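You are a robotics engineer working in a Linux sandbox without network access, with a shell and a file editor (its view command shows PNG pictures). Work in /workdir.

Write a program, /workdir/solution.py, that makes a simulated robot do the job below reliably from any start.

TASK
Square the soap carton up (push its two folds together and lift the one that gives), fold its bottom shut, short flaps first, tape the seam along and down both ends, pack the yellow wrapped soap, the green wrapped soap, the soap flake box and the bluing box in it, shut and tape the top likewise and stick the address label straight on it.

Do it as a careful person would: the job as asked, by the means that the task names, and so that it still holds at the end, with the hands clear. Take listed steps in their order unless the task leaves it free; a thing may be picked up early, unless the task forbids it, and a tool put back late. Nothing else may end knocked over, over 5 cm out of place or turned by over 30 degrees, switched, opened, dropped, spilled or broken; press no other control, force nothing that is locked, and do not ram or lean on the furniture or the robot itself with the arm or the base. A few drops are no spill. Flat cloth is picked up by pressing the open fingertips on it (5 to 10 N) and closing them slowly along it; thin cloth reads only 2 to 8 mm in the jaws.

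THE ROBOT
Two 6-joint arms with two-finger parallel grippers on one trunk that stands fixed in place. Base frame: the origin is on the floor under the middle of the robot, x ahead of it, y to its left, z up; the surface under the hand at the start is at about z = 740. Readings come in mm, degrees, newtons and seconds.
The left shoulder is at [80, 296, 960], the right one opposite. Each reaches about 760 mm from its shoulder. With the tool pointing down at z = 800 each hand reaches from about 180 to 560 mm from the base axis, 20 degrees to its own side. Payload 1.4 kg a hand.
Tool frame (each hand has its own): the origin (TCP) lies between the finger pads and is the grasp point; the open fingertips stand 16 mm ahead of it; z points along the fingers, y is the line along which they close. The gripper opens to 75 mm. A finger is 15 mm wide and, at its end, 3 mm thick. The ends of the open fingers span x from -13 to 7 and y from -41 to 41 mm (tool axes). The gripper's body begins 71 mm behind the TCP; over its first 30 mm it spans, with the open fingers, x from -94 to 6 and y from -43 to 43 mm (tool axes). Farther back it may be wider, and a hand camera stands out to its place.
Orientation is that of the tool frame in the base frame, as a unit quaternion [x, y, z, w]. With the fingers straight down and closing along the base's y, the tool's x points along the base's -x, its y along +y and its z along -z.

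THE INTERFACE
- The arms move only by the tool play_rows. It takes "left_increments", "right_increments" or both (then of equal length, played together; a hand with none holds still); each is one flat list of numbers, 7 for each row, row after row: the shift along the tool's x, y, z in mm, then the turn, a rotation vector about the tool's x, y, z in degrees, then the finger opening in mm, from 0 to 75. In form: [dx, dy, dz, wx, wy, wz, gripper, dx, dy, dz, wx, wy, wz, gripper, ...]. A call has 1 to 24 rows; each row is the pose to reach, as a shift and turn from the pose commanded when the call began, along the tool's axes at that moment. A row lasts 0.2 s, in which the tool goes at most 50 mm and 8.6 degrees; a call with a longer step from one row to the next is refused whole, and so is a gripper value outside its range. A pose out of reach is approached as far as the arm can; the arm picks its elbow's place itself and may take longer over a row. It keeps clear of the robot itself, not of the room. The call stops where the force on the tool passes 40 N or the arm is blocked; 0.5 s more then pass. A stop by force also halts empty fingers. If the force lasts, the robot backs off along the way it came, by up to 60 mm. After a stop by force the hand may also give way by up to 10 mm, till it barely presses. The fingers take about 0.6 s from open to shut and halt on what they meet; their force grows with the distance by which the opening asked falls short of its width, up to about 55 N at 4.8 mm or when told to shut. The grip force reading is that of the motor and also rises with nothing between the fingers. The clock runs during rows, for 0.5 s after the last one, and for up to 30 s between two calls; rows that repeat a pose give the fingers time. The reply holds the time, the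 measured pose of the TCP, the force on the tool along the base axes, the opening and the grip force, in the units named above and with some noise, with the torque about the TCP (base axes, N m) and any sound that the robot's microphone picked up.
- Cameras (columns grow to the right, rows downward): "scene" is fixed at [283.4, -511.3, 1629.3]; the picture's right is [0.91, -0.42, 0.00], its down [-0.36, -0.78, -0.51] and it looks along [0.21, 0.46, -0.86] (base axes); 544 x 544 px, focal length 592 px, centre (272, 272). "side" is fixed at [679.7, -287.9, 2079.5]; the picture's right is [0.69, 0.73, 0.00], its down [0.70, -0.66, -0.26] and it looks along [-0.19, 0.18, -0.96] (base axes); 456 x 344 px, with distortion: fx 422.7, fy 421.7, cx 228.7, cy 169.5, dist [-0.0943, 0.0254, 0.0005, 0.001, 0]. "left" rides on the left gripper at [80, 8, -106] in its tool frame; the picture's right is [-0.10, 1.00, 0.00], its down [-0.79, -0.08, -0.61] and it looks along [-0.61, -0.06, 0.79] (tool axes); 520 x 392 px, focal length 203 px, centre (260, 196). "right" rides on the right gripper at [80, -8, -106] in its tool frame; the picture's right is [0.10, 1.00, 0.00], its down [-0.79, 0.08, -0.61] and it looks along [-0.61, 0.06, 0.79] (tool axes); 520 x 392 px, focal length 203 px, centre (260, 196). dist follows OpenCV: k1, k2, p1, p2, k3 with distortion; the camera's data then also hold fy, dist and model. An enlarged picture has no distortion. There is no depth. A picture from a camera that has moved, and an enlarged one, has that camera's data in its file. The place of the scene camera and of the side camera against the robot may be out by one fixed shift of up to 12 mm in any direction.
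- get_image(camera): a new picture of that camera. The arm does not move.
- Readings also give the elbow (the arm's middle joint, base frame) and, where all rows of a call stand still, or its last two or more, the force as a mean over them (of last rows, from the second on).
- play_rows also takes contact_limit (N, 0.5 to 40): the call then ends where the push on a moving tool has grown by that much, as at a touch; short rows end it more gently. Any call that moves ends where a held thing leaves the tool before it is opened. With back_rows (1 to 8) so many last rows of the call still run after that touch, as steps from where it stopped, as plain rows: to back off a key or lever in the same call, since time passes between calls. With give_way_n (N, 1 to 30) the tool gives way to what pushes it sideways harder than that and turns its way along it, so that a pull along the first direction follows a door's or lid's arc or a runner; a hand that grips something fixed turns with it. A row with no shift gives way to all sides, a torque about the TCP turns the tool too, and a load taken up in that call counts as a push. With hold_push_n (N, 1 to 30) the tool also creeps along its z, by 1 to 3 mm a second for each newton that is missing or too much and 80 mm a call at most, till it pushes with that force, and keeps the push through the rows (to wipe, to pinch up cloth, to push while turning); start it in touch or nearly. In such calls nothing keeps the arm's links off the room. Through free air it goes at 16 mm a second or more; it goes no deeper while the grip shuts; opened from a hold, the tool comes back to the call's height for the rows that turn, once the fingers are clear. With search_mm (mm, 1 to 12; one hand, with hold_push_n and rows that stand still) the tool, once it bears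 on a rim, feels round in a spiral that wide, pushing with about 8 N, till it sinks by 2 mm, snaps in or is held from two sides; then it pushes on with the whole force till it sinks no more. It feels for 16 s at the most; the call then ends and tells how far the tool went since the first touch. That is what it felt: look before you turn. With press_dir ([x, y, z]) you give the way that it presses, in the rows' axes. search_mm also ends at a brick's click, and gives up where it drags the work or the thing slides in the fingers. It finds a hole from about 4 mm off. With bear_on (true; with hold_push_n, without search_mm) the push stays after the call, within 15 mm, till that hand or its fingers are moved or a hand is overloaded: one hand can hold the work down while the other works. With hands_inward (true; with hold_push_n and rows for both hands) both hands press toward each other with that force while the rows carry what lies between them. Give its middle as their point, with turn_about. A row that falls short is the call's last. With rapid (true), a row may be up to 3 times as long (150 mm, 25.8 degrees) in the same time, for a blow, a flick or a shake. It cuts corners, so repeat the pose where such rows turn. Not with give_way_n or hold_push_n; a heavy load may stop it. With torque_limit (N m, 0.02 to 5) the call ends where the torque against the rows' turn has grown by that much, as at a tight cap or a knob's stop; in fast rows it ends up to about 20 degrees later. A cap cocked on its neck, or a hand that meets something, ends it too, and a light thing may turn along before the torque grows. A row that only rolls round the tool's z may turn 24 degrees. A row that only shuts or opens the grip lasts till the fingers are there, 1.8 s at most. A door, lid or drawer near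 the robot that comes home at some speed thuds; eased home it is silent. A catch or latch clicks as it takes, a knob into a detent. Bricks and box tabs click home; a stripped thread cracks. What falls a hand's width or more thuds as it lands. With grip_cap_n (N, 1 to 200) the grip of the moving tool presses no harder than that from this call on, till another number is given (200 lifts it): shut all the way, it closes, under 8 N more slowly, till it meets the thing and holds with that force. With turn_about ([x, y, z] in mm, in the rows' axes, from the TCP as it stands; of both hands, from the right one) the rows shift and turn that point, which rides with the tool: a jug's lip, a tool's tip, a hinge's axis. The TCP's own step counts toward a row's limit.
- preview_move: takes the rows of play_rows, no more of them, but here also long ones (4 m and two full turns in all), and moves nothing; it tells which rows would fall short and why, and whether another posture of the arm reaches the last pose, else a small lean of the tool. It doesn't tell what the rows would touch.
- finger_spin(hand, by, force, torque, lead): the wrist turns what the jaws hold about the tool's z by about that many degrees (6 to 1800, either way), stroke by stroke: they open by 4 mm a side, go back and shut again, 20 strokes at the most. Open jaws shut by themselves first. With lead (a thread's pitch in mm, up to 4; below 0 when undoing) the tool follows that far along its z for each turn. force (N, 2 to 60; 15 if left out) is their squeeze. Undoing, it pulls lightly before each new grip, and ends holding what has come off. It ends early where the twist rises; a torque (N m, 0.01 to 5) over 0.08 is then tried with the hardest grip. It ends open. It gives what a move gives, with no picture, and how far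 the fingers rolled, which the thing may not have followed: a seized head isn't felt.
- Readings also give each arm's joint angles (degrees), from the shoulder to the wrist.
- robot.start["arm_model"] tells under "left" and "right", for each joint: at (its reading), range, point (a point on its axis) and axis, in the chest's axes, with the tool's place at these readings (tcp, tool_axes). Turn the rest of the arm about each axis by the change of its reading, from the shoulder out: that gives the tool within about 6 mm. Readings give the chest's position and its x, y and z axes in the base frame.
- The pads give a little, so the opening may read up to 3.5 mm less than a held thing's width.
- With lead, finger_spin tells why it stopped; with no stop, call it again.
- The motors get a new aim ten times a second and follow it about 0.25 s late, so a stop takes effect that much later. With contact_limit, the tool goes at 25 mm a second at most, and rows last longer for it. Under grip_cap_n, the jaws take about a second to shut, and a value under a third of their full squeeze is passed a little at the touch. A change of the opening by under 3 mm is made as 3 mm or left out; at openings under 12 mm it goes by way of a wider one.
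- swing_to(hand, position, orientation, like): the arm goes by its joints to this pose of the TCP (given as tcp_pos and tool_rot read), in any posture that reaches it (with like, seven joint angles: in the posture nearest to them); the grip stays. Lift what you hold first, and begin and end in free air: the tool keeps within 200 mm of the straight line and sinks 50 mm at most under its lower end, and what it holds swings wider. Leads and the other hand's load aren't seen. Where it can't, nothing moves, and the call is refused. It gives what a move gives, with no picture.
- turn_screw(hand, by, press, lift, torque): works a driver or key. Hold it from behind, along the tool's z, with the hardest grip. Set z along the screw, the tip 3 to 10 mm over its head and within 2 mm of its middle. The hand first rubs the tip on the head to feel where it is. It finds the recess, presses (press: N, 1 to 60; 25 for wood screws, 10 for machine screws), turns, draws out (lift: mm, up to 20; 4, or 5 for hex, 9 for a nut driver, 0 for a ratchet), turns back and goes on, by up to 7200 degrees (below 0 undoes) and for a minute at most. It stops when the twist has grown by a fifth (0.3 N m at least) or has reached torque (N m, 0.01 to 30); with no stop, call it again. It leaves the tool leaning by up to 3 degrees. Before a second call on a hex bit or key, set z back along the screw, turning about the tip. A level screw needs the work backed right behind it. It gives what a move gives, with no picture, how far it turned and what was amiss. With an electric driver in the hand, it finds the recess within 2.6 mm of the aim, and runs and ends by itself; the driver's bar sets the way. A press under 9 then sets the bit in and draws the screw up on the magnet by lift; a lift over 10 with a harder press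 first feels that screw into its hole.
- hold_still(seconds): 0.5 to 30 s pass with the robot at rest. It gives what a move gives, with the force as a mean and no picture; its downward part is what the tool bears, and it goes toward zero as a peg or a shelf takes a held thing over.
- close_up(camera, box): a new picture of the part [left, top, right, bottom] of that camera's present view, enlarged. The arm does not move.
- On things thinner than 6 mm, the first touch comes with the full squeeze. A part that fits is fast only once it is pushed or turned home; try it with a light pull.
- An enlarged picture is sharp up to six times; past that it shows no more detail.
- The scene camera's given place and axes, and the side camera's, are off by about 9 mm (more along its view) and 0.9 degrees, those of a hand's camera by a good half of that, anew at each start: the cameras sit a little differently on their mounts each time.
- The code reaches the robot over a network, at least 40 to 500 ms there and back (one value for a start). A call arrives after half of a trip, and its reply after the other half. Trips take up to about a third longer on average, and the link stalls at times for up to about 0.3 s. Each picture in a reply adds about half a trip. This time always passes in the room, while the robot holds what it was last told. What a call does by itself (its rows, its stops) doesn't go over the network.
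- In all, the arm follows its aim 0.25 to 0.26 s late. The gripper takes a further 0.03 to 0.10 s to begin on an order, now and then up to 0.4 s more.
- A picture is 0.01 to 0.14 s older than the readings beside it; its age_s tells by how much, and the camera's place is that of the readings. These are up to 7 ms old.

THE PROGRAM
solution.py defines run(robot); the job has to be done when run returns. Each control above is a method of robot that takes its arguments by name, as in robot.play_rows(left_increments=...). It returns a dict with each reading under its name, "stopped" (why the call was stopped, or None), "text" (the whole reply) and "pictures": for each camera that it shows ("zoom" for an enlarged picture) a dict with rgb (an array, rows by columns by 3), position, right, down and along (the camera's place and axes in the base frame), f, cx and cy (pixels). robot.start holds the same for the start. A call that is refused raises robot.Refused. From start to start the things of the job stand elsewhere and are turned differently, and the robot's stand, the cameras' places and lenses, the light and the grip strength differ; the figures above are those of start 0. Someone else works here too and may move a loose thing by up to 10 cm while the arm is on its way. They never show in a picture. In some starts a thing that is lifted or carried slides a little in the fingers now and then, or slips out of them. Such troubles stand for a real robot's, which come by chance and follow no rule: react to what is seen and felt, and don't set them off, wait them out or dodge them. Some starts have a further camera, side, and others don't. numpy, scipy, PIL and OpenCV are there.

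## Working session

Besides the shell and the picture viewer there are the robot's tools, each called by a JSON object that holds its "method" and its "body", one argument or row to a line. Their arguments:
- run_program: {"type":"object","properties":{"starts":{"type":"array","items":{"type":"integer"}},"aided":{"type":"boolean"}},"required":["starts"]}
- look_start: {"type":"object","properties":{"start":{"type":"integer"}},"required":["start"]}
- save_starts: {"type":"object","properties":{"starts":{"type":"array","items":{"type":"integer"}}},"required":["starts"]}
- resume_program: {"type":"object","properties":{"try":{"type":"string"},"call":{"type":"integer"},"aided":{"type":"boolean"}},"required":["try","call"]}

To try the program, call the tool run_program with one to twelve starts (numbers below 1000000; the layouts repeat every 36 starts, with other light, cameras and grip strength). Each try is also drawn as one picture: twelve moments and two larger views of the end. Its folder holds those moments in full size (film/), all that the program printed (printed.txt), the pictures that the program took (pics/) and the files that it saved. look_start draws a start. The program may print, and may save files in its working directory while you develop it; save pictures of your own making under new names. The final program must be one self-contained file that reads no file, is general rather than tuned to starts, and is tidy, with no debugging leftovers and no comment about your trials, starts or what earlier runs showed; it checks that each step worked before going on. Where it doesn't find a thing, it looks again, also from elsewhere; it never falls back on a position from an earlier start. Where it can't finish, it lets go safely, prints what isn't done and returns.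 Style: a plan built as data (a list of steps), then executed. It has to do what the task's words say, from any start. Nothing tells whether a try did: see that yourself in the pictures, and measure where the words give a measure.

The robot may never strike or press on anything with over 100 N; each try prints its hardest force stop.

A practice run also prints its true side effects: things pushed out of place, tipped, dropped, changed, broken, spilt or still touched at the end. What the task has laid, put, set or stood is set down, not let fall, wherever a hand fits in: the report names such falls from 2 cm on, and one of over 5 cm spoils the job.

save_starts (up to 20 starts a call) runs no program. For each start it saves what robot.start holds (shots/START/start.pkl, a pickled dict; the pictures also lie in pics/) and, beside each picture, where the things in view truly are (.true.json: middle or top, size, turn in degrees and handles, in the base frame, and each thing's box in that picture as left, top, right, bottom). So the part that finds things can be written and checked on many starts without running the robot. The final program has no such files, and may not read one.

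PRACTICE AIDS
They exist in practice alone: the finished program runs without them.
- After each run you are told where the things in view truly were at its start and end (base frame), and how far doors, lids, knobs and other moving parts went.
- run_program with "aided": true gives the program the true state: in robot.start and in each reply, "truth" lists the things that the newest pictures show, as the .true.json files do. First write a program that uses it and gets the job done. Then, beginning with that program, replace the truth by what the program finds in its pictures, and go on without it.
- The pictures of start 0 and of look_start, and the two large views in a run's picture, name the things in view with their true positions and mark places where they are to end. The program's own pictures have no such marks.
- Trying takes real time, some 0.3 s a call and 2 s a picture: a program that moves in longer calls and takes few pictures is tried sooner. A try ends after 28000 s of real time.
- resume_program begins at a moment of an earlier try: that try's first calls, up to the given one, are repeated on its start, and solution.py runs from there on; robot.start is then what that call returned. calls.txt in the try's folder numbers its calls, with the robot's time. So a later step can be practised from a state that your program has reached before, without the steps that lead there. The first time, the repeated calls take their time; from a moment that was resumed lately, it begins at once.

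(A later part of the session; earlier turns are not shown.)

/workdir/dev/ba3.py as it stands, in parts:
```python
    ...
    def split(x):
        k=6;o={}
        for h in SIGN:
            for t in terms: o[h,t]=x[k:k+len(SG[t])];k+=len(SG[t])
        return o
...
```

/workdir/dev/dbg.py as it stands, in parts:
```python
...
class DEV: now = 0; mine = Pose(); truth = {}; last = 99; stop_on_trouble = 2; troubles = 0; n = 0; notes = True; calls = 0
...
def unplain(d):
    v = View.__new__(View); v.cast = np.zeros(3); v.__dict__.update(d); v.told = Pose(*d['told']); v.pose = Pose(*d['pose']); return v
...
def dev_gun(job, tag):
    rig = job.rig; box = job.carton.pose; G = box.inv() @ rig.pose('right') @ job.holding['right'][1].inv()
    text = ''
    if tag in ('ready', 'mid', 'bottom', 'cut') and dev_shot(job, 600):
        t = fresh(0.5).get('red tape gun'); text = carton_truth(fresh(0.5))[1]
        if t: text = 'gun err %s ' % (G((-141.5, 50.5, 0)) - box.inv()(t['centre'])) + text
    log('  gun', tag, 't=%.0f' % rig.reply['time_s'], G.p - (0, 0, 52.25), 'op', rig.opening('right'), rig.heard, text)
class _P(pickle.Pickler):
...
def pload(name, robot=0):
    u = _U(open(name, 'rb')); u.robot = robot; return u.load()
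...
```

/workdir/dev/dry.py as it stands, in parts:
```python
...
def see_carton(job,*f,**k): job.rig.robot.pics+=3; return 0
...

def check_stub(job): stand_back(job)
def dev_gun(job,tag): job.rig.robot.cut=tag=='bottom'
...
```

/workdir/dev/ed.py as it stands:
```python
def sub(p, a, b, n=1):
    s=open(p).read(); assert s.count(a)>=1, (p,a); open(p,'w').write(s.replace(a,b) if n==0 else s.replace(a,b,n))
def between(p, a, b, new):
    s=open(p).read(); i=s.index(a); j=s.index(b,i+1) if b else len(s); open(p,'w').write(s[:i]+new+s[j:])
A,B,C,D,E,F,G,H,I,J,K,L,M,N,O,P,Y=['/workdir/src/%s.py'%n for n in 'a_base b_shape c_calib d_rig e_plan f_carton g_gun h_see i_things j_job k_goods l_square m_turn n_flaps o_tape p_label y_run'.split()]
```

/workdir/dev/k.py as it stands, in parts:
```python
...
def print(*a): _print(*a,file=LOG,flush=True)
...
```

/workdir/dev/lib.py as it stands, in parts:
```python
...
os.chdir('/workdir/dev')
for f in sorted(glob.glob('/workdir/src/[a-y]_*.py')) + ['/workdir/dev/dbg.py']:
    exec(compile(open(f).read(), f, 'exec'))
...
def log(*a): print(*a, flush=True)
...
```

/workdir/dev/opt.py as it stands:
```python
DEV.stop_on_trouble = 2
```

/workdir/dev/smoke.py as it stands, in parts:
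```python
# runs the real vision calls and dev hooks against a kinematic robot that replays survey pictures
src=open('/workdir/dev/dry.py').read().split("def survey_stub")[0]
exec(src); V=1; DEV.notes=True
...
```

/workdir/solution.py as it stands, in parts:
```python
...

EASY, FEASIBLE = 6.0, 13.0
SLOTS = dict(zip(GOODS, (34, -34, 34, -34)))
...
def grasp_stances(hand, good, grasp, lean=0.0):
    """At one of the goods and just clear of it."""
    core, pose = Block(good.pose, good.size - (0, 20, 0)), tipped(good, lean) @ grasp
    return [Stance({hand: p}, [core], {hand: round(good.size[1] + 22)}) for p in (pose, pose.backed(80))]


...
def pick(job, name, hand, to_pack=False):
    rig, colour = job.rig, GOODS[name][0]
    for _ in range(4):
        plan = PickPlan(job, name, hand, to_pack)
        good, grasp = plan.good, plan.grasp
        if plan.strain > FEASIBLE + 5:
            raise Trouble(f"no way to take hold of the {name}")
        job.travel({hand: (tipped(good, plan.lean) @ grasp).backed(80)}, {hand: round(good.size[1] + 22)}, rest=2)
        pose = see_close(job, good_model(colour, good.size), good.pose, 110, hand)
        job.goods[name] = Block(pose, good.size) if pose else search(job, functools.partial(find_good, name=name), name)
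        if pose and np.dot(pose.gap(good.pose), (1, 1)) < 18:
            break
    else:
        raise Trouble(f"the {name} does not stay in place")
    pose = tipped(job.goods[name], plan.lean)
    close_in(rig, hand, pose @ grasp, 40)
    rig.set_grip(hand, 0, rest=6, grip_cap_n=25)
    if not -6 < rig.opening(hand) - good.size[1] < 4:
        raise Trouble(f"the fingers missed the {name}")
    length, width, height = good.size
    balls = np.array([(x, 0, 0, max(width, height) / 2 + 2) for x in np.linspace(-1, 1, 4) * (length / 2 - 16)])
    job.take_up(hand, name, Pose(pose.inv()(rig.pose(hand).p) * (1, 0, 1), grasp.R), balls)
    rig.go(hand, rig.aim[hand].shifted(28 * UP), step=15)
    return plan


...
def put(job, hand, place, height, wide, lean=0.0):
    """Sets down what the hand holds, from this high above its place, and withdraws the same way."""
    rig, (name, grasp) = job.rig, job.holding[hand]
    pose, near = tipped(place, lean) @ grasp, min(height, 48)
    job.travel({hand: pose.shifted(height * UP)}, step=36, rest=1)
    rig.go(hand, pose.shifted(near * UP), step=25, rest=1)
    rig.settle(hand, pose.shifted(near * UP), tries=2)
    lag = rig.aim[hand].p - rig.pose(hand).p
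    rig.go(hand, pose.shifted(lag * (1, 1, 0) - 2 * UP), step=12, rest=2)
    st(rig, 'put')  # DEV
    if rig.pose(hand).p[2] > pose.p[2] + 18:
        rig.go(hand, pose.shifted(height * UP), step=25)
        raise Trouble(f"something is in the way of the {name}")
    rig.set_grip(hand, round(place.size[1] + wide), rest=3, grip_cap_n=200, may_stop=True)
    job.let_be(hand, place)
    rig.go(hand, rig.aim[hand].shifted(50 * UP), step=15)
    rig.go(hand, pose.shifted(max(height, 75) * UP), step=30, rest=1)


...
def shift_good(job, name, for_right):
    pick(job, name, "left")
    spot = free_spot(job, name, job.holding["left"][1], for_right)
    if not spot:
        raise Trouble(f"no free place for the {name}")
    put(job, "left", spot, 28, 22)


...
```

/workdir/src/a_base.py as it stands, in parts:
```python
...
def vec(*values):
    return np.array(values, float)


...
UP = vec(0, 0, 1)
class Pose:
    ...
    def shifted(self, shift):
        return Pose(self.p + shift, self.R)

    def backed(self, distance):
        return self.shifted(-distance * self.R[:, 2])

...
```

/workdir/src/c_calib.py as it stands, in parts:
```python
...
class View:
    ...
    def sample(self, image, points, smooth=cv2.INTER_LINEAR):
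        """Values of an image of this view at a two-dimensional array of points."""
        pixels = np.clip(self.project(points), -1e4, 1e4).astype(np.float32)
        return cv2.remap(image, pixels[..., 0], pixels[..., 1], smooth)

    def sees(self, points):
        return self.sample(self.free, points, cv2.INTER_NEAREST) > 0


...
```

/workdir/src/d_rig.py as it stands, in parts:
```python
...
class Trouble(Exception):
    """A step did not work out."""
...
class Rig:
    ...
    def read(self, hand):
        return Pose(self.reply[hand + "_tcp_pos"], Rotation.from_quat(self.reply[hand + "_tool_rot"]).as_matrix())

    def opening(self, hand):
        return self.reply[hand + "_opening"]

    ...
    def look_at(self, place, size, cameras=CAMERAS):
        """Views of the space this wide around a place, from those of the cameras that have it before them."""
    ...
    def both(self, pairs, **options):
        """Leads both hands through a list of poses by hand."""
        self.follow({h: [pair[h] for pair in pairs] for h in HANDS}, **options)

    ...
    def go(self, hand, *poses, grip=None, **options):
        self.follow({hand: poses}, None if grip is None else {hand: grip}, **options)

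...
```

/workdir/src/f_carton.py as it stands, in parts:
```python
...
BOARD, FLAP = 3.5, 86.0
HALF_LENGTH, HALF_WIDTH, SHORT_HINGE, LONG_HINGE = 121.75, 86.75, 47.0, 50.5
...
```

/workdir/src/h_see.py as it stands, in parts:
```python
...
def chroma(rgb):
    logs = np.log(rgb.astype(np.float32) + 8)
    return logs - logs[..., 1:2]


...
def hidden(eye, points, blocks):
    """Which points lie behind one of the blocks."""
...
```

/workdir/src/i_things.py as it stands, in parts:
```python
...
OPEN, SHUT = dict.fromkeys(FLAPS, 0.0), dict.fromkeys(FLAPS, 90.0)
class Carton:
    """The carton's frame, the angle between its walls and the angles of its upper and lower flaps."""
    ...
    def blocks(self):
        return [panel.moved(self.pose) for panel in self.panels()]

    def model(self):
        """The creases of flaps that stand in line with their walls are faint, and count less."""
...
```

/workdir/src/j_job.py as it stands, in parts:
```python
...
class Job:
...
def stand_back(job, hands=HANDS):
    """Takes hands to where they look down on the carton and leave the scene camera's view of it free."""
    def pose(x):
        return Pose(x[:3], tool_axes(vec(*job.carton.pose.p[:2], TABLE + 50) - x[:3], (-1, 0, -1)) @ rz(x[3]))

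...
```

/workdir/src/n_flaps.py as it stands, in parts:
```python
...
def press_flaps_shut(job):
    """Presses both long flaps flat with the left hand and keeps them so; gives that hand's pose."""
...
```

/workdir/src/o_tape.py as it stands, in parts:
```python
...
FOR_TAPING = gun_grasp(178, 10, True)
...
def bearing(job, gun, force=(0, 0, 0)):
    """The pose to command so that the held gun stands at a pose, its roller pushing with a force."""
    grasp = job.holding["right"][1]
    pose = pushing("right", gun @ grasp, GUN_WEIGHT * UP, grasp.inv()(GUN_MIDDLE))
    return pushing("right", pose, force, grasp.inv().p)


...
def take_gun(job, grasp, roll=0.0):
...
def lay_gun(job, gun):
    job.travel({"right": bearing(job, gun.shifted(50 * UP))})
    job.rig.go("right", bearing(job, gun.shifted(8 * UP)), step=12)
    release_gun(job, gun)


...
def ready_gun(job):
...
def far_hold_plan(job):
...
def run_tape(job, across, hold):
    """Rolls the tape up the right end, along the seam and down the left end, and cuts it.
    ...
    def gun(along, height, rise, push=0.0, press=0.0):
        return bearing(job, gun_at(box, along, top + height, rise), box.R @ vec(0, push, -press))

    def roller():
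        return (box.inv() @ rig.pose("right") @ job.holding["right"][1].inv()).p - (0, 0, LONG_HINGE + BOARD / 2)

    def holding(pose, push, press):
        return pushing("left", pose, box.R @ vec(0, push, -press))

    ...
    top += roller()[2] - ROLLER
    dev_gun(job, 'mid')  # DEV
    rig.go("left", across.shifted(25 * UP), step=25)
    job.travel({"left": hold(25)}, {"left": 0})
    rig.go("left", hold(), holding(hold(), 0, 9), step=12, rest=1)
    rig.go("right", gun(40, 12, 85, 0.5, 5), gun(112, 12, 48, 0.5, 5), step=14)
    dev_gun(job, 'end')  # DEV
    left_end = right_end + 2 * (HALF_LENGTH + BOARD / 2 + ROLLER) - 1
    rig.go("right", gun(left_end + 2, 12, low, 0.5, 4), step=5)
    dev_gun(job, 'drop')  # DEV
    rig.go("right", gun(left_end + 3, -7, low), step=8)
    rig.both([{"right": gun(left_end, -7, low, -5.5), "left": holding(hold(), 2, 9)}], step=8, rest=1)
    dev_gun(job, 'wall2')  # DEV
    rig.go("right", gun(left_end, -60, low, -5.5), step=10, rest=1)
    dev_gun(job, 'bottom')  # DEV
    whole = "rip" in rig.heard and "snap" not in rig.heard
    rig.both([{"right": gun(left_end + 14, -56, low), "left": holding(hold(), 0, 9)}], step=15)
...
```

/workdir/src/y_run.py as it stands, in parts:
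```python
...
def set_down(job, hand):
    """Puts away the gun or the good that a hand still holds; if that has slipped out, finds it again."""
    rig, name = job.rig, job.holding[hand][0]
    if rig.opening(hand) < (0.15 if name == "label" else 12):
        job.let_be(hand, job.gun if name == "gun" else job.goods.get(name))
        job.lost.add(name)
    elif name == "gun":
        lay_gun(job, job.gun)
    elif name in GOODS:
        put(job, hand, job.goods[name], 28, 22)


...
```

```bash
cd /workdir; cat > /tmp/e1.py <<'EOF'
exec(open('dev/ed.py').read())
between(O,'''    rig.go("right", gun(left_end + 2, 12, low, 0.5, 4), step=5)''',None,'''    for landing in (-8, -14):
        rig.go("right", gun(left_end + 4, 12, low, 0.5, 4), gun(left_end + 15, 8, low, 0, 2), step=6)
        dev_gun(job, 'drop')  # DEV
        rig.go("right", gun(left_end + 14, landing - 2, low), gun(left_end + 4, landing, low), step=8)
        dev_gun(job, 'off')  # DEV
        rig.both([{"right": gun(left_end, landing, low, -5.5), "left": holding(hold(), 2, 9)}], step=8, rest=1)
        dev_gun(job, 'wall2')  # DEV
        rig.go("right", gun(left_end, -60, low, -5.5), step=10, rest=1)
        dev_gun(job, 'bottom')  # DEV
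        if roller()[2] < -35:
            break
    whole = "rip" in rig.heard and "snap" not in rig.heard
    rig.both([{"right": gun(left_end + 8, -58, low), "left": holding(hold(), 0, 9)}], step=15)
    rig.go("right", gun(left_end + 12, -58, 64, -2), step=10, spin=4, rest=1)
    dev_gun(job, 'tilted')  # DEV
    rig.go("right", gun(left_end + 25, -50, 55), step=15)
    rig.go("left", hold(20), hold(20).shifted(box.R @ vec(45, 0, 45)), step=25)
    rig.go("right", gun(left_end + 45, 20, 55), gun(165, 65, 80), gun(60, 70, 90), step=25)
    dev_gun(job, 'cut')  # DEV
    return whole


def tape_shows(job):
    """Whether tape is seen all along the seam and well down both ends, by its colour against the card beside it."""
    top, wall = LONG_HINGE + BOARD / 2, HALF_LENGTH + BOARD / 2
    spots = [(y, top) for y in np.linspace(-105, 105, 8)] + [(side * wall, top - depth) for side in (-1, 1) for depth in (14, 32)]
    points = job.carton.pose([[(x, y, z) for x in (-45, -9, 0, 9, 45)] for y, z in spots])
    views, contrasts = job.rig.look_at(job.carton.pose.p, 380), []
    for view in views:
        tint = chroma(view.sample(cv2.blur(view.rgb, (3, 3)), points)) @ vec(1, 0, -1)
        behind = hidden(view.pose.p, points.reshape(-1, 3), job.carton.blocks()).reshape(tint.shape)
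        contrast = np.median(tint[:, 1:4], axis=1) - tint[:, [0, 4]].mean(1)
        contrasts.append(np.where((view.sees(points) & ~behind).all(1), contrast, -np.inf))
    log('  tape', *['%s %s' % (v.camera[0], np.round(100 * np.maximum(c, -0.99)).astype(int)) for v, c in zip(views, contrasts)])  # DEV
    keep(job, 'tape', views, job.carton.model(), job.carton.pose, 380)  # DEV
    best = np.max(contrasts, axis=0)
    return ((best > 0.12) | np.isinf(best)).all()


def tape(job):
    ready_gun(job)
    across, hold = press_flaps_shut(job), far_hold_plan(job)
    take_gun(job, FOR_TAPING)
    rest = job.gun
    job.rig.go("right", bearing(job, rest.shifted(60 * UP)), step=20)
    unbroken = run_tape(job, across, hold)
    job.pressing = False
    lay_gun(job, rest)
    stand_back(job)
    see_carton(job, reach=32, swing=10)
    if not (tape_shows(job) and unbroken):
        raise Trouble("the tape does not run the whole way")
''')
sub(K,'rig.go(hand, rig.aim[hand].shifted(28 * UP), step=15)','rig.go(hand, rig.aim[hand].shifted(LIFT * UP), step=18)')
sub(K,'EASY, FEASIBLE = 6.0, 13.0','EASY, FEASIBLE, LIFT = 6.0, 13.0, 62.0')
sub(K,'put(job, "left", spot, 28, 22)','put(job, "left", spot, LIFT, 22)')
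sub(Y,'put(job, hand, job.goods[name], 28, 22)','put(job, hand, job.goods[name], LIFT, 22)')
sub(K,'if rig.pose(hand).p[2] > pose.p[2] + 18:','if rig.pose(hand).p[2] > pose.p[2] + 34:')
sub('dev/dbg.py',"rig.opening('right'), rig.heard, text)","rig.opening('right'), ''.join(w[0] for w in rig.heard), text.split(' top ')[0])")
sub('dev/dry.py',"def check_stub","def tape_shows(job): return True\ndef check_stub")
EOF
python3 /tmp/e1.py; cat > dev/c9.py <<'EOF'
exec(open('/workdir/dev/lib.py').read())
def keep(*a,**k): pass
for s in range(4):
    for l in [l for l in open('runs/062_start%d/log.txt'%s) if "'far'" in l and "'near'" in l]:
        d=pload('runs/062_start%d/%s.pkl'%(s,l.split()[0])); V=[unplain(v) for v in d['views']]
        job=type('J',(),{})(); job.carton=Carton(d['seen'].pose,90,SHUT); job.rig=type('R',(),dict(look_at=lambda *a:V))(); print(s,tape_shows(job))
EOF
export OMP_NUM_THREADS=1 OPENBLAS_NUM_THREADS=1; python3 dev/c9.py; N=12 python3 dev/dry.py 0 | tail -8 | cut -c1-200
```

```text
  tape s [ 51  48  38  29  28  27  29  32  50  47 -99 -99] l [ 30  18   2 -16 -31 -34 -23   5 -99 -99  92  87] r [-99  -1   0  -1   3  -1   2   1 -99 -99 -99 -99]
0 True
  tape s [ 59  63  65  68  76  76  75  77  63  70 -99 -99] l [ 45  29  10 -14 -34 -34  -9  33 -99 -99  92  79] r [ -3  -2  -4  -3  -3  -3  -5  -3 -99 -99 -99 -99]
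1 True
  tape s [ 56  60  64  69  76  74  75  78  70  71 -99 -99] l [ 48  33  15  -9 -29 -37 -18  23 -99 -99  97  92] r [-99  -2  -3  -3   0  -3  -1  -1 -99 -99 -99 -99]
1 True
  tape s [ 49  52  55  59 -99 -99 -99 -99  57  52 -99 -99] l [ -3 -20 -43 -58 -55 -24   5  38 -99 -99  39   2] r [ 10  19  16 -99  10  12  10  19 -99 -99 -99 -99]
2 False
  tape s [ 47  49  53  55 -99 -99 -99 -99  51  50 -99 -99] l [  8 -10 -28 -53 -59 -37   0  31 -99 -99  93  98] r [ 11  15  15  10 -99  13  15  11 -99 -99 -99 -99]
2 False
  tape s [ 14  24  31  39  46  53  58  64  63  66 -99 -99] l [ -6 -19 -35 -52 -55 -54 -35  -6 -99 -99  88   2] r [-99  -4  -2  -4  -2  -1  -2  -1 -99 -99 -99 -99]
3 False
  tape s [ 14  27  34  41  46  52  60  62  68  66 -99 -99] l [ -8 -22 -38 -53 -54 -54 -33  -1 -99 -99  90  -1] r [-99  -2  -4  -5  -4  -2  -4  -3 -99 -99 -99 -99]
3 False
layout 0 sim 551 s, 77 pics, cpu 32
   make room: {'l~feeder': 1}
   turn it bottom up: {'l~robot': -18, 'limit r J4': 0}
   fold the bottom's short flaps: {'limit r J4': 0}
   tape the bottom: {'limit l J3': 0, 'limit l J4': 0}
   turn it upright: {'l~robot': -7}
```

```bash
cd /workdir; cat > /tmp/e1.py <<'EOF'
exec(open('dev/ed.py').read())
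between(O,'        tint = chroma(view.sample','        contrasts.append','''        logs = np.log(view.sample(cv2.blur(view.rgb, (3, 3)), points) + 8.0)
        excess = np.median(logs[:, 1:4], axis=1) - logs[:, [0, 4]].mean(1)
        contrast = np.maximum(excess[:, 0] - excess[:, 2], excess[:, 0])
        behind = hidden(view.pose.p, points.reshape(-1, 3), job.carton.blocks()).reshape(points.shape[:2])
''')
sub(O,'by its colour against the card beside it','more orange or shinier than the card beside it')
sub(K,'for p in (pose, pose.backed(80))]','for p in (pose, pose.backed(80), pose.shifted(LIFT * UP))]')
EOF
python3 /tmp/e1.py; export OMP_NUM_THREADS=1 OPENBLAS_NUM_THREADS=1; python3 dev/c9.py | cut -c1-125; echo "DEV.stop_on_trouble = 3" > dev/opt.py; ./mk dev/opt.py;  N=3 python3 dev/dry.py 0 | tail -8 | cut -c1-200
```

```text
  tape s [ 51  48  38  30  27  25  29  30  51  47 -99 -99] l [ 30  18  17  24  37  44  28  16 -99 -99  93  86] r [-99  12  11
0 True
  tape s [ 58  63  65  68  76  76  75  77  63  70 -99 -99] l [ 45  29  10  17  25  28  16  34 -99 -99  96  79] r [ 11  13  13
1 True
  tape s [ 56  60  64  69  76  74  75  78  70  72 -99 -99] l [ 48  33  15  14  23  28  21  24 -99 -99  97  92] r [-99  14  13
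1 True
  tape s [ 49  52  55  59 -99 -99 -99 -99  57  52 -99 -99] l [ 21  32  35  33  35  31  17  38 -99 -99  38   4] r [ 10  19  16
2 False
  tape s [ 47  49  53  55 -99 -99 -99 -99  51  50 -99 -99] l [ 18  24  33  33  35  35  20  31 -99 -99  93  96] r [ 11  15  15
2 True
  tape s [ 14  24  31  38  46  53  57  65  63  66 -99 -99] l [ 20  27  35  36  37  38  33  21 -99 -99  88   2] r [-99   4   6
3 False
  tape s [ 14  27  34  42  46  52  61  63  69  66 -99 -99] l [ 21  29  35  36  37  38  32  18 -99 -99  92   1] r [-99   4   7
3 False
20:23:58
layout 0 sim 47 s, 8 pics, cpu 4
   make room: {'l~feeder': 1}
```

{"method": "run_program", "body": {
  "starts": [0,1,2,3],
  "aided": true
}}

```text
start 0: the program ran to its end; ended at 1047 s after 480 calls; force stops 0; side effects: none; picture: runs/063_start0/film.png
truly, at the start (base frame, mm): soap carton middle [400.0, -65.0, 742.0], turned -90.0 degrees; wrapped soap middle [345.0, 318.0, 759.0], turned -5.0 degrees; soap carton inside top [355.0, -65.0, 828.0], turned -90.0 degrees; wrapped soap middle [252.0, 228.0, 759.0], turned -19.0 degrees; soap flake box middle [425.0, 140.0, 759.0], turned 0.0 degrees; bluing box middle [449.0, 272.0, 756.0], turned -96.0 degrees; address label middle [545.0, 195.0, 815.0], turned -90.0 degrees; soap carton left bottom flap middle [310.0, -30.0, 749.0], turned to 0.0 degrees (shut 90.0, open 0.0); soap carton front bottom flap middle [306.0, -65.0, 742.0], turned to 0.0 degrees (shut 90.0, open 0.0); soap carton left wall middle [400.0, -30.0, 749.0], turned to 2.0 degrees (shut 90.0, open 0.0); soap carton left top flap middle [490.0, -30.0, 749.0], turned to 0.0 degrees (shut 90.0, open 0.0); soap carton back bottom flap middle [306.0, -235.0, 752.0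], turned to 0.0 degrees (shut 90.0, open 0.0); soap carton front top flap middle [494.0, -65.0, 742.0], turned to 0.0 degrees (shut 90.0, open 0.0); soap carton back wall middle [400.0, -235.0, 752.0], turned to 178.0 degrees (shut 90.0, open 0.0); soap carton right bottom flap middle [310.0, -270.0, 745.0], turned to -0.0 degrees (shut 90.0, open 0.0); label feeder middle [571.0, 195.0, 777.0], turned -90.0 degrees
truly, at the end (base frame, mm): soap carton middle [447.0, -88.0, 792.0], turned -61.0 degrees; wrapped soap middle [416.0, -133.0, 765.0], turned 119.0 degrees; soap carton inside top [371.0, -131.0, 748.0], turned -61.0 degrees; wrapped soap middle [349.0, -167.0, 765.0], turned 121.0 degrees; soap flake box middle [413.0, -128.0, 803.0], turned 119.0 degrees; bluing box middle [357.0, -176.0, 801.0], turned -58.0 degrees; address label middle [545.0, 195.0, 815.0], turned -90.0 degrees; soap carton right wall middle [432.0, -239.0, 792.0], turned to 88.2 degrees (shut 90.0, open 0.0); soap carton right top flap middle [432.0, -238.0, 882.0], turned to 1.4 degrees (shut 90.0, open 0.0); soap carton right bottom flap middle [410.0, -202.0, 745.0], turned to 89.7 degrees (shut 90.0, open 0.0); soap carton back bottom flap middle [336.0, -157.0, 742.0], turned to 90.0 degrees (shut 90.0, open 0.0); soap carton back wall middle [298.0, -178.0, 792.0], turned to 91.8 degrees (shut 90.0, open 0.0); soap carton front bottom flap middle [409.0, -109.0, 742.0], turned to 90.0 degrees (shut 90.0, open 0.0); soap carton back top flap middle [299.0, -178.0, 886.0], turned to 1.0 degrees (shut 90.0, open 0.0); soap carton front top flap middle [446.0, -88.0, 886.0], turned to 0.8 degrees (shut 90.0, open 0.0); red tape gun middle [413.0, -496.0, 769.0], turned 32.0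 degrees
truly, parts that move: soap carton left bottom flap turns from 90 (shut) to 0 (open) degrees: 0 at the start, 0 to 172 on the way, 98.2 at the end; soap carton front bottom flap turns from 90 (shut) to 0 (open) degrees: 0 at the start, -0.3 to 90.6 on the way, 90 at the end; soap carton left wall turns from 90 (shut) to 0 (open) degrees: 2 at the start, 2 to 135 on the way, 88.2 at the end; soap carton left top flap turns from 90 (shut) to 0 (open) degrees: 0 at the start, 0 to 172 on the way, 103.3 at the end; soap carton back bottom flap turns from 90 (shut) to 0 (open) degrees: 0 at the start, 0 to 90.6 on the way, 90 at the end; soap carton front top flap turns from 90 (shut) to 0 (open) degrees: 0 at the start, 0 to 1.6 on the way, 0.8 at the end; soap carton back wall turns from 90 (shut) to 0 (open) degrees: 178 at the start, 45 to 178 on the way, 91.8 at the end; soap carton right bottom flap turns from 90 (shut) to 0 (open) degrees: -0 at the start, -0 to 172 on the way, 89.7 at the end
pack the green wrapped soap: stopped: stopped in row 4 (right hand): the held thing left the tool; the commanded pose is now the measured one
fold the top's short flaps: a short flap has sprung back
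fold the top's short flaps: a short flap has sprung back
dev: stopped

start 1: the program ran to its end; ended at 939 s after 408 calls; force stops 0; side effects: order bluing was dropped, not set down; bluing box was let fall 30 cm into its place; picture: runs/063_start1/film.png
truly, at the start (base frame, mm): soap carton middle [448.0, -150.0, 742.0], turned -84.0 degrees; wrapped soap middle [374.0, 199.0, 759.0], turned -93.0 degrees; soap carton inside top [404.0, -155.0, 828.0], turned -84.0 degrees; wrapped soap middle [598.0, 207.0, 759.0], turned 152.0 degrees; soap flake box middle [429.0, 49.0, 759.0], turned -112.0 degrees; bluing box middle [529.0, 54.0, 756.0], turned 117.0 degrees; address label middle [630.0, 73.0, 815.0], turned -95.0 degrees; soap carton left bottom flap middle [355.0, -125.0, 749.0], turned to 0.0 degrees (shut 90.0, open 0.0); soap carton front bottom flap middle [355.0, -160.0, 742.0], turned to 0.0 degrees (shut 90.0, open 0.0); soap carton left wall middle [445.0, -115.0, 749.0], turned to 2.0 degrees (shut 90.0, open 0.0); soap carton back bottom flap middle [374.0, -329.0, 752.0], turned to 0.0 degrees (shut 90.0, open 0.0); soap carton left top flap middle [534.0, -105.0, 749.0], turned to 0.0 degrees (shut 90.0, open 0.0); soap carton right bottom flap middle [381.0, -363.0, 745.0], turned to -0.0 degrees (shut 90.0, open 0.0); label feeder middle [655.0, 71.0, 777.0], turned -95.0 degrees; soap carton front top flap middle [542.0, -140.0, 742.0], turned to 0.0 degrees (shut 90.0, open 0.0); soap carton back wall middle [467.0, -319.0, 752.0], turned to 178.0 degrees (shut 90.0, open 0.0)
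truly, at the end (base frame, mm): soap carton middle [491.0, -121.0, 792.0], turned -53.0 degrees; wrapped soap middle [469.0, -167.0, 766.0], turned 129.0 degrees; soap carton inside top [421.0, -173.0, 748.0], turned -53.0 degrees; wrapped soap middle [410.0, -212.0, 766.0], turned -54.0 degrees; soap flake box middle [465.0, -171.0, 804.0], turned 127.0 degrees; bluing box middle [433.0, 1.0, 756.0], turned 5.0 degrees; address label middle [630.0, 73.0, 815.0], turned -95.0 degrees; soap carton back top flap middle [355.0, -229.0, 886.0], turned to 0.7 degrees (shut 90.0, open 0.0); soap carton back wall middle [355.0, -229.0, 792.0], turned to 91.9 degrees (shut 90.0, open 0.0); soap carton left top flap middle [350.0, -77.0, 882.0], turned to 0.0 degrees (shut 90.0, open 0.0); soap carton right top flap middle [496.0, -273.0, 882.0], turned to 0.0 degrees (shut 90.0, open 0.0); soap carton back bottom flap middle [389.0, -203.0, 742.0], turned to 90.2 degrees (shut 90.0, open 0.0); soap carton right wall middle [495.0, -273.0, 792.0], turned to 88.1 degrees (shut 90.0, open 0.0); soap carton front top flap middle [492.0, -121.0, 886.0], turned to -1.5 degrees (shut 90.0, open 0.0); soap carton right bottom flap middle [469.0, -239.0, 746.0], turned to 90.0 degrees (shut 90.0, open 0.0); soap carton left wall middle [350.0, -77.0, 792.0], turned to 88.1 degrees (shut 90.0, open 0.0)
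truly, parts that move: soap carton left bottom flap turns from 90 (shut) to 0 (open) degrees: 0 at the start, 0 to 172 on the way, 98.9 at the end; soap carton front bottom flap turns from 90 (shut) to 0 (open) degrees: 0 at the start, -1.6 to 90.6 on the way, 90.3 at the end; soap carton left wall turns from 90 (shut) to 0 (open) degrees: 2 at the start, 2 to 135 on the way, 88.1 at the end; soap carton back bottom flap turns from 90 (shut) to 0 (open) degrees: 0 at the start, -2.6 to 90.6 on the way, 90.2 at the end; soap carton left top flap turns from 90 (shut) to 0 (open) degrees: 0 at the start, 0 to 0 on the way, 0 at the end; soap carton right bottom flap turns from 90 (shut) to 0 (open) degrees: -0 at the start, -0 to 172 on the way, 90 at the end; soap carton front top flap turns from 90 (shut) to 0 (open) degrees: 0 at the start, -1.5 to 1.6 on the way, -1.5 at the end; soap carton back wall turns from 90 (shut) to 0 (open) degrees: 178 at the start, 45 to 178 on the way, 91.9 at the end
pack the bluing box: the fingers missed the bluing box
pack the bluing box: no way to take hold of the bluing box
pack the bluing box: no way to take hold of the bluing box
dev: stopped

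start 2: the program ran to its end; ended at 589 s after 288 calls; force stops 0; side effects: order yellow was dropped, not set down; wrapped soap was let fall 18 cm into its place; picture: runs/063_start2/film.png
truly, at the start (base frame, mm): wrapped soap middle [510.0, 161.0, 759.0], turned -49.0 degrees; soap carton inside top [452.0, -219.0, 828.0], turned -84.0 degrees; wrapped soap middle [328.0, -54.0, 759.0], turned -176.0 degrees; soap flake box middle [351.0, 194.0, 759.0], turned 128.0 degrees; bluing box middle [352.0, 73.0, 756.0], turned -64.0 degrees; address label middle [633.0, 57.0, 815.0], turned -89.0 degrees; soap carton left bottom flap middle [403.0, -189.0, 749.0], turned to 0.0 degrees (shut 90.0, open 0.0); soap carton front bottom flap middle [403.0, -224.0, 742.0], turned to 0.0 degrees (shut 90.0, open 0.0); soap carton left wall middle [493.0, -179.0, 749.0], turned to 2.0 degrees (shut 90.0, open 0.0); soap carton back bottom flap middle [421.0, -393.0, 752.0], turned to 0.0 degrees (shut 90.0, open 0.0); soap carton left top flap middle [582.0, -170.0, 749.0], turned to 0.0 degrees (shut 90.0, open 0.0); soap carton front top flap middle [590.0, -205.0, 742.0], turned to 0.0 degrees (shut 90.0, open 0.0); soap carton back wall middle [514.0, -383.0, 752.0], turned to 178.0 degrees (shut 90.0, open 0.0); soap carton right bottom flap middle [428.0, -427.0, 745.0], turned to -0.0 degrees (shut 90.0, open 0.0); soap carton right wall middle [517.0, -418.0, 745.0], turned to 2.0 degrees (shut 90.0, open 0.0); soap carton back top flap middle [607.0, -374.0, 752.0], turned to -0.0 degrees (shut 90.0, open 0.0)
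truly, at the end (base frame, mm): soap carton middle [490.0, -134.0, 792.0], turned -52.0 degrees; wrapped soap middle [323.0, -302.0, 762.0], turned 34.0 degrees; wrapped soap middle [534.0, 259.0, 759.0], turned -179.0 degrees; soap flake box middle [351.0, 194.0, 759.0], turned 128.0 degrees; bluing box middle [352.0, 73.0, 756.0], turned -64.0 degrees; address label middle [633.0, 57.0, 815.0], turned -89.0 degrees; soap carton back top flap middle [354.0, -241.0, 886.0], turned to 1.1 degrees (shut 90.0, open 0.0); soap carton back wall middle [354.0, -241.0, 792.0], turned to 90.1 degrees (shut 90.0, open 0.0); soap carton right top flap middle [497.0, -283.0, 882.0], turned to -0.0 degrees (shut 90.0, open 0.0); soap carton left top flap middle [347.0, -92.0, 882.0], turned to -0.0 degrees (shut 90.0, open 0.0); soap carton back bottom flap middle [388.0, -215.0, 742.0], turned to 90.6 degrees (shut 90.0, open 0.0); soap carton right wall middle [497.0, -284.0, 792.0], turned to 89.9 degrees (shut 90.0, open 0.0); soap carton right bottom flap middle [471.0, -250.0, 753.0], turned to 99.6 degrees (shut 90.0, open 0.0); soap carton front top flap middle [490.0, -135.0, 886.0], turned to 1.3 degrees (shut 90.0, open 0.0); soap carton left wall middle [347.0, -92.0, 792.0], turned to 89.9 degrees (shut 90.0, open 0.0); soap carton left bottom flap middle [373.0, -125.0, 753.0], turned to 100.0 degrees (shut 90.0, open 0.0)
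truly, parts that move: soap carton left bottom flap turns from 90 (shut) to 0 (open) degrees: 0 at the start, 0 to 172 on the way, 100 at the end; soap carton front bottom flap turns from 90 (shut) to 0 (open) degrees: 0 at the start, -0.4 to 91 on the way, 90.8 at the end; soap carton left wall turns from 90 (shut) to 0 (open) degrees: 2 at the start, 2 to 135 on the way, 89.9 at the end; soap carton back bottom flap turns from 90 (shut) to 0 (open) degrees: 0 at the start, -2.4 to 90.8 on the way, 90.6 at the end; soap carton left top flap turns from 90 (shut) to 0 (open) degrees: 0 at the start, 0 to 0 on the way, -0 at the end; soap carton front top flap turns from 90 (shut) to 0 (open) degrees: 0 at the start, 0 to 1.3 on the way, 1.3 at the end; soap carton back wall turns from 90 (shut) to 0 (open) degrees: 178 at the start, 45 to 178 on the way, 90.1 at the end; soap carton right bottom flap turns from 90 (shut) to 0 (open) degrees: -0 at the start, -0 to 172 on the way, 99.6 at the end
pack the yellow wrapped soap: the fingers missed the yellow wrapped soap
pack the yellow wrapped soap: no way to take hold of the yellow wrapped soap
pack the yellow wrapped soap: no way to take hold of the yellow wrapped soap
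dev: stopped

start 3: the program ran to its end; ended at 947 s after 375 calls; force stops 0; side effects: order yellow on the floor; order yellow was dropped, not set down; wrapped soap was let fall 90 cm into its place; picture: runs/063_start3/film.png
truly, at the start (base frame, mm): soap carton middle [426.0, -214.0, 742.0], turned -92.0 degrees; wrapped soap middle [344.0, -10.0, 759.0], turned -73.0 degrees; soap carton inside top [381.0, -213.0, 828.0], turned -92.0 degrees; wrapped soap middle [346.0, 176.0, 759.0], turned -72.0 degrees; soap flake box middle [468.0, -20.0, 759.0], turned 24.0 degrees; bluing box middle [458.0, 89.0, 756.0], turned 156.0 degrees; address label middle [589.0, 108.0, 815.0], turned -104.0 degrees; soap carton left bottom flap middle [337.0, -176.0, 749.0], turned to 0.0 degrees (shut 90.0, open 0.0); soap carton front bottom flap middle [332.0, -211.0, 742.0], turned to 0.0 degrees (shut 90.0, open 0.0); soap carton left wall middle [427.0, -179.0, 749.0], turned to 2.0 degrees (shut 90.0, open 0.0); soap carton back bottom flap middle [327.0, -381.0, 752.0], turned to 0.0 degrees (shut 90.0, open 0.0); soap carton back wall middle [420.0, -384.0, 752.0], turned to 178.0 degrees (shut 90.0, open 0.0); soap carton left top flap middle [517.0, -182.0, 749.0], turned to 0.0 degrees (shut 90.0, open 0.0); soap carton front top flap middle [520.0, -217.0, 742.0], turned to 0.0 degrees (shut 90.0, open 0.0); soap carton right bottom flap middle [329.0, -416.0, 745.0], turned to -0.0 degrees (shut 90.0, open 0.0); soap carton right wall middle [419.0, -419.0, 745.0], turned to 2.0 degrees (shut 90.0, open 0.0)
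truly, at the end (base frame, mm): soap carton middle [503.0, -115.0, 792.0], turned -53.0 degrees; wrapped soap middle [174.0, -354.0, 22.0], turned 38.0 degrees; wrapped soap middle [479.0, -162.0, 766.0], turned 130.0 degrees; soap flake box middle [525.0, 235.0, 759.0], turned 82.0 degrees; bluing box middle [319.0, 78.0, 756.0], turned 61.0 degrees; address label middle [589.0, 108.0, 815.0], turned -104.0 degrees; soap carton back top flap middle [369.0, -224.0, 886.0], turned to 0.2 degrees (shut 90.0, open 0.0); soap carton back wall middle [369.0, -224.0, 792.0], turned to 92.2 degrees (shut 90.0, open 0.0); soap carton left top flap middle [363.0, -72.0, 882.0], turned to -0.0 degrees (shut 90.0, open 0.0); soap carton right top flap middle [509.0, -267.0, 882.0], turned to -0.0 degrees (shut 90.0, open 0.0); soap carton back bottom flap middle [403.0, -198.0, 742.0], turned to 90.3 degrees (shut 90.0, open 0.0); soap carton right wall middle [509.0, -267.0, 792.0], turned to 87.8 degrees (shut 90.0, open 0.0); soap carton front top flap middle [503.0, -115.0, 886.0], turned to 0.8 degrees (shut 90.0, open 0.0); soap carton right bottom flap middle [482.0, -233.0, 746.0], turned to 90.1 degrees (shut 90.0, open 0.0); soap carton left wall middle [363.0, -72.0, 792.0], turned to 87.8 degrees (shut 90.0, open 0.0); soap carton left bottom flap middle [390.0, -105.0, 752.0], turned to 99.1 degrees (shut 90.0, open 0.0)
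truly, parts that move: soap carton left bottom flap turns from 90 (shut) to 0 (open) degrees: 0 at the start, 0 to 172 on the way, 99.1 at the end; soap carton front bottom flap turns from 90 (shut) to 0 (open) degrees: 0 at the start, -1.5 to 90.6 on the way, 90.4 at the end; soap carton left wall turns from 90 (shut) to 0 (open) degrees: 2 at the start, 2 to 134.1 on the way, 87.8 at the end; soap carton back bottom flap turns from 90 (shut) to 0 (open) degrees: 0 at the start, -3.7 to 90.6 on the way, 90.3 at the end; soap carton back wall turns from 90 (shut) to 0 (open) degrees: 178 at the start, 45.9 to 178 on the way, 92.2 at the end; soap carton left top flap turns from 90 (shut) to 0 (open) degrees: 0 at the start, 0 to 0 on the way, -0 at the end; soap carton front top flap turns from 90 (shut) to 0 (open) degrees: 0 at the start, 0 to 0.8 on the way, 0.8 at the end; soap carton right bottom flap turns from 90 (shut) to 0 (open) degrees: -0 at the start, -0 to 172 on the way, 90.1 at the end
pack the yellow wrapped soap: the fingers missed the yellow wrapped soap
pack the green wrapped soap: no way to take hold of the green wrapped soap
pack the green wrapped soap: no way to take hold of the green wrapped soap
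dev: stopped
```

```bash
cd /workdir; for s in 1 2 3; do dev/lg 063 $s | grep -B2 -A2 "TROUBLE.*missed" | cut -c1-150; done; for s in 0 1 2 3; do grep -h "^  gun \(drop\|off\|wall2\|bottom\|tilted\|cut\)" runs/063_start$s/log.txt | sed 's/t=[0-9]* //; s/op [0-9.]* r*//; s/gun err.*//; s/  */ /g; s/ gun//' | tr '\n' ';'; echo; done; grep -h "^DONE 9" runs/063_start?/log.txt
```

```text
--- 13 pack the bluing box
 v0843_thing m=0.60 sl [524.8 47 756 ] moved 2 8.0 bluing box err [1.9 0.5 0 ] 7.7 tilt 0
TROUBLE pack the bluing box the fingers missed the bluing box [('pack', 1618), ('hand_over', 1612), ('shift_good', 1600), ('pick', 1532)]
 l t=856 p [514.6 60.9 767.1] err [3.2 -0.3 3.3] [-0.1 -0.5 0.1] F [-2.6 1 1.8] op 50.2 room 60
 r t=856 p [447.2 -173.2 974.4] err [-0.1 -1.4 -0.5] [-0.3 -0.1 -0.3] F [0.4 0.6 -1.5] op 61.1 room 27
 v0513_carton m=0.35 slr [414.2 -182.2 792.2] 35.9 moved 1 0.0 err [1.4 -0.9 0.2] 0.2 TRUE [412.8 -181.4 792 ] yaw 35.7 top [0 0 100] walls 89.9 {'bb'
 v0527_thing m=0.80 sr [498 163.2 759 ] moved 2 0.8 wrapped soap err [1.1 0.6 0 ] -0.7 tilt 0
TROUBLE pack the yellow wrapped soap the fingers missed the yellow wrapped soap [('pack', 1620), ('pick', 1532)]
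 l t=540 p [327.7 325.5 993.5] err [-2 1.9 -2.8] [0.1 0.4 0.1] F [0.6 0.3 1.4] op 0.0 room 16
 r t=540 p [492.4 168 775.2] err [2.5 2.5 5.8] [0.6 -0.1 0.4] F [3 4.6 4 ] op 53.2 room 18
 v0720_carton m=0.24 slr [416.5 -181.5 792.2] 36.5 moved 1 0.3 err [3.2 -3.1 0.2] 0.9 TRUE [413.3 -178.4 792 ] yaw 35.5 top [0 0 100] walls 87.8 {'bb'
 v0736_thing m=0.88 sr [419.5 196.2 759 ] moved 5 0.1 wrapped soap err [-0.4 4.2 0 ] 0.4 tilt 0
TROUBLE pack the yellow wrapped soap the fingers missed the yellow wrapped soap [('pack', 1620), ('pick', 1532)]
 l t=751 p [327.4 323.5 995.2] err [-2.3 -0.1 -1.1] [0.1 0.5 0.2] F [-0.2 0 0.8] op 0.0 room 16
 r t=751 p [422.6 226.3 768.2] err [-0.5 -0.2 1.7] [0.1 0.1 -0.3] F [0.5 1.6 1.6] op 48.0 room 15
 drop [ -2.5 151.6 -6.9] ; off [ 1. 138.9 -13.5] ; wall2 [ -4.1 121.9 -7.4] ; bottom [ -2.5 122.9 -56.3] ; tilted [ 1.2 133.5 -55.9] ; cut [ 5.2 56.7 70.8] s ;
 drop [ -3.3 151.4 -7.1] ; off [ 0.3 140. -13.1] ; wall2 [ -7.6 123.8 -10.3] ; bottom [ -4.8 123.5 -57.8] ; tilted [ 0.2 137.2 -58.6] ; cut [-0.9 59.7 62.4] s ;
 drop [ -7.1 146.5 3.8] ; off [ -1. 140.6 -11. ] ; wall2 [ -9.8 125.3 -12. ] ; bottom [ -4.5 126.4 -57.7] ; tilted [ 1.1 140.7 -59.1] ; cut [ 1.4 58.3 61.8] s ;
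 drop [ -7.6 149. -2.3] ; off [ 0.1 139.9 -9.9] ; wall2 [ -9.6 123.1 -9.6] ; bottom [ -5.9 123.7 -55. ] ; tilted [ -0.4 138.4 -56.2] ; cut [-0.8 61.5 64.5] s ;
DONE 9 turn it upright call 251 t=576.0 real 645 cpu 144
DONE 9 turn it upright call 243 t=583.2 real 651 cpu 120
DONE 9 turn it upright call 247 t=513.8 real 595 cpu 122
DONE 9 turn it upright call 274 t=720.5 real 822 cpu 197
```

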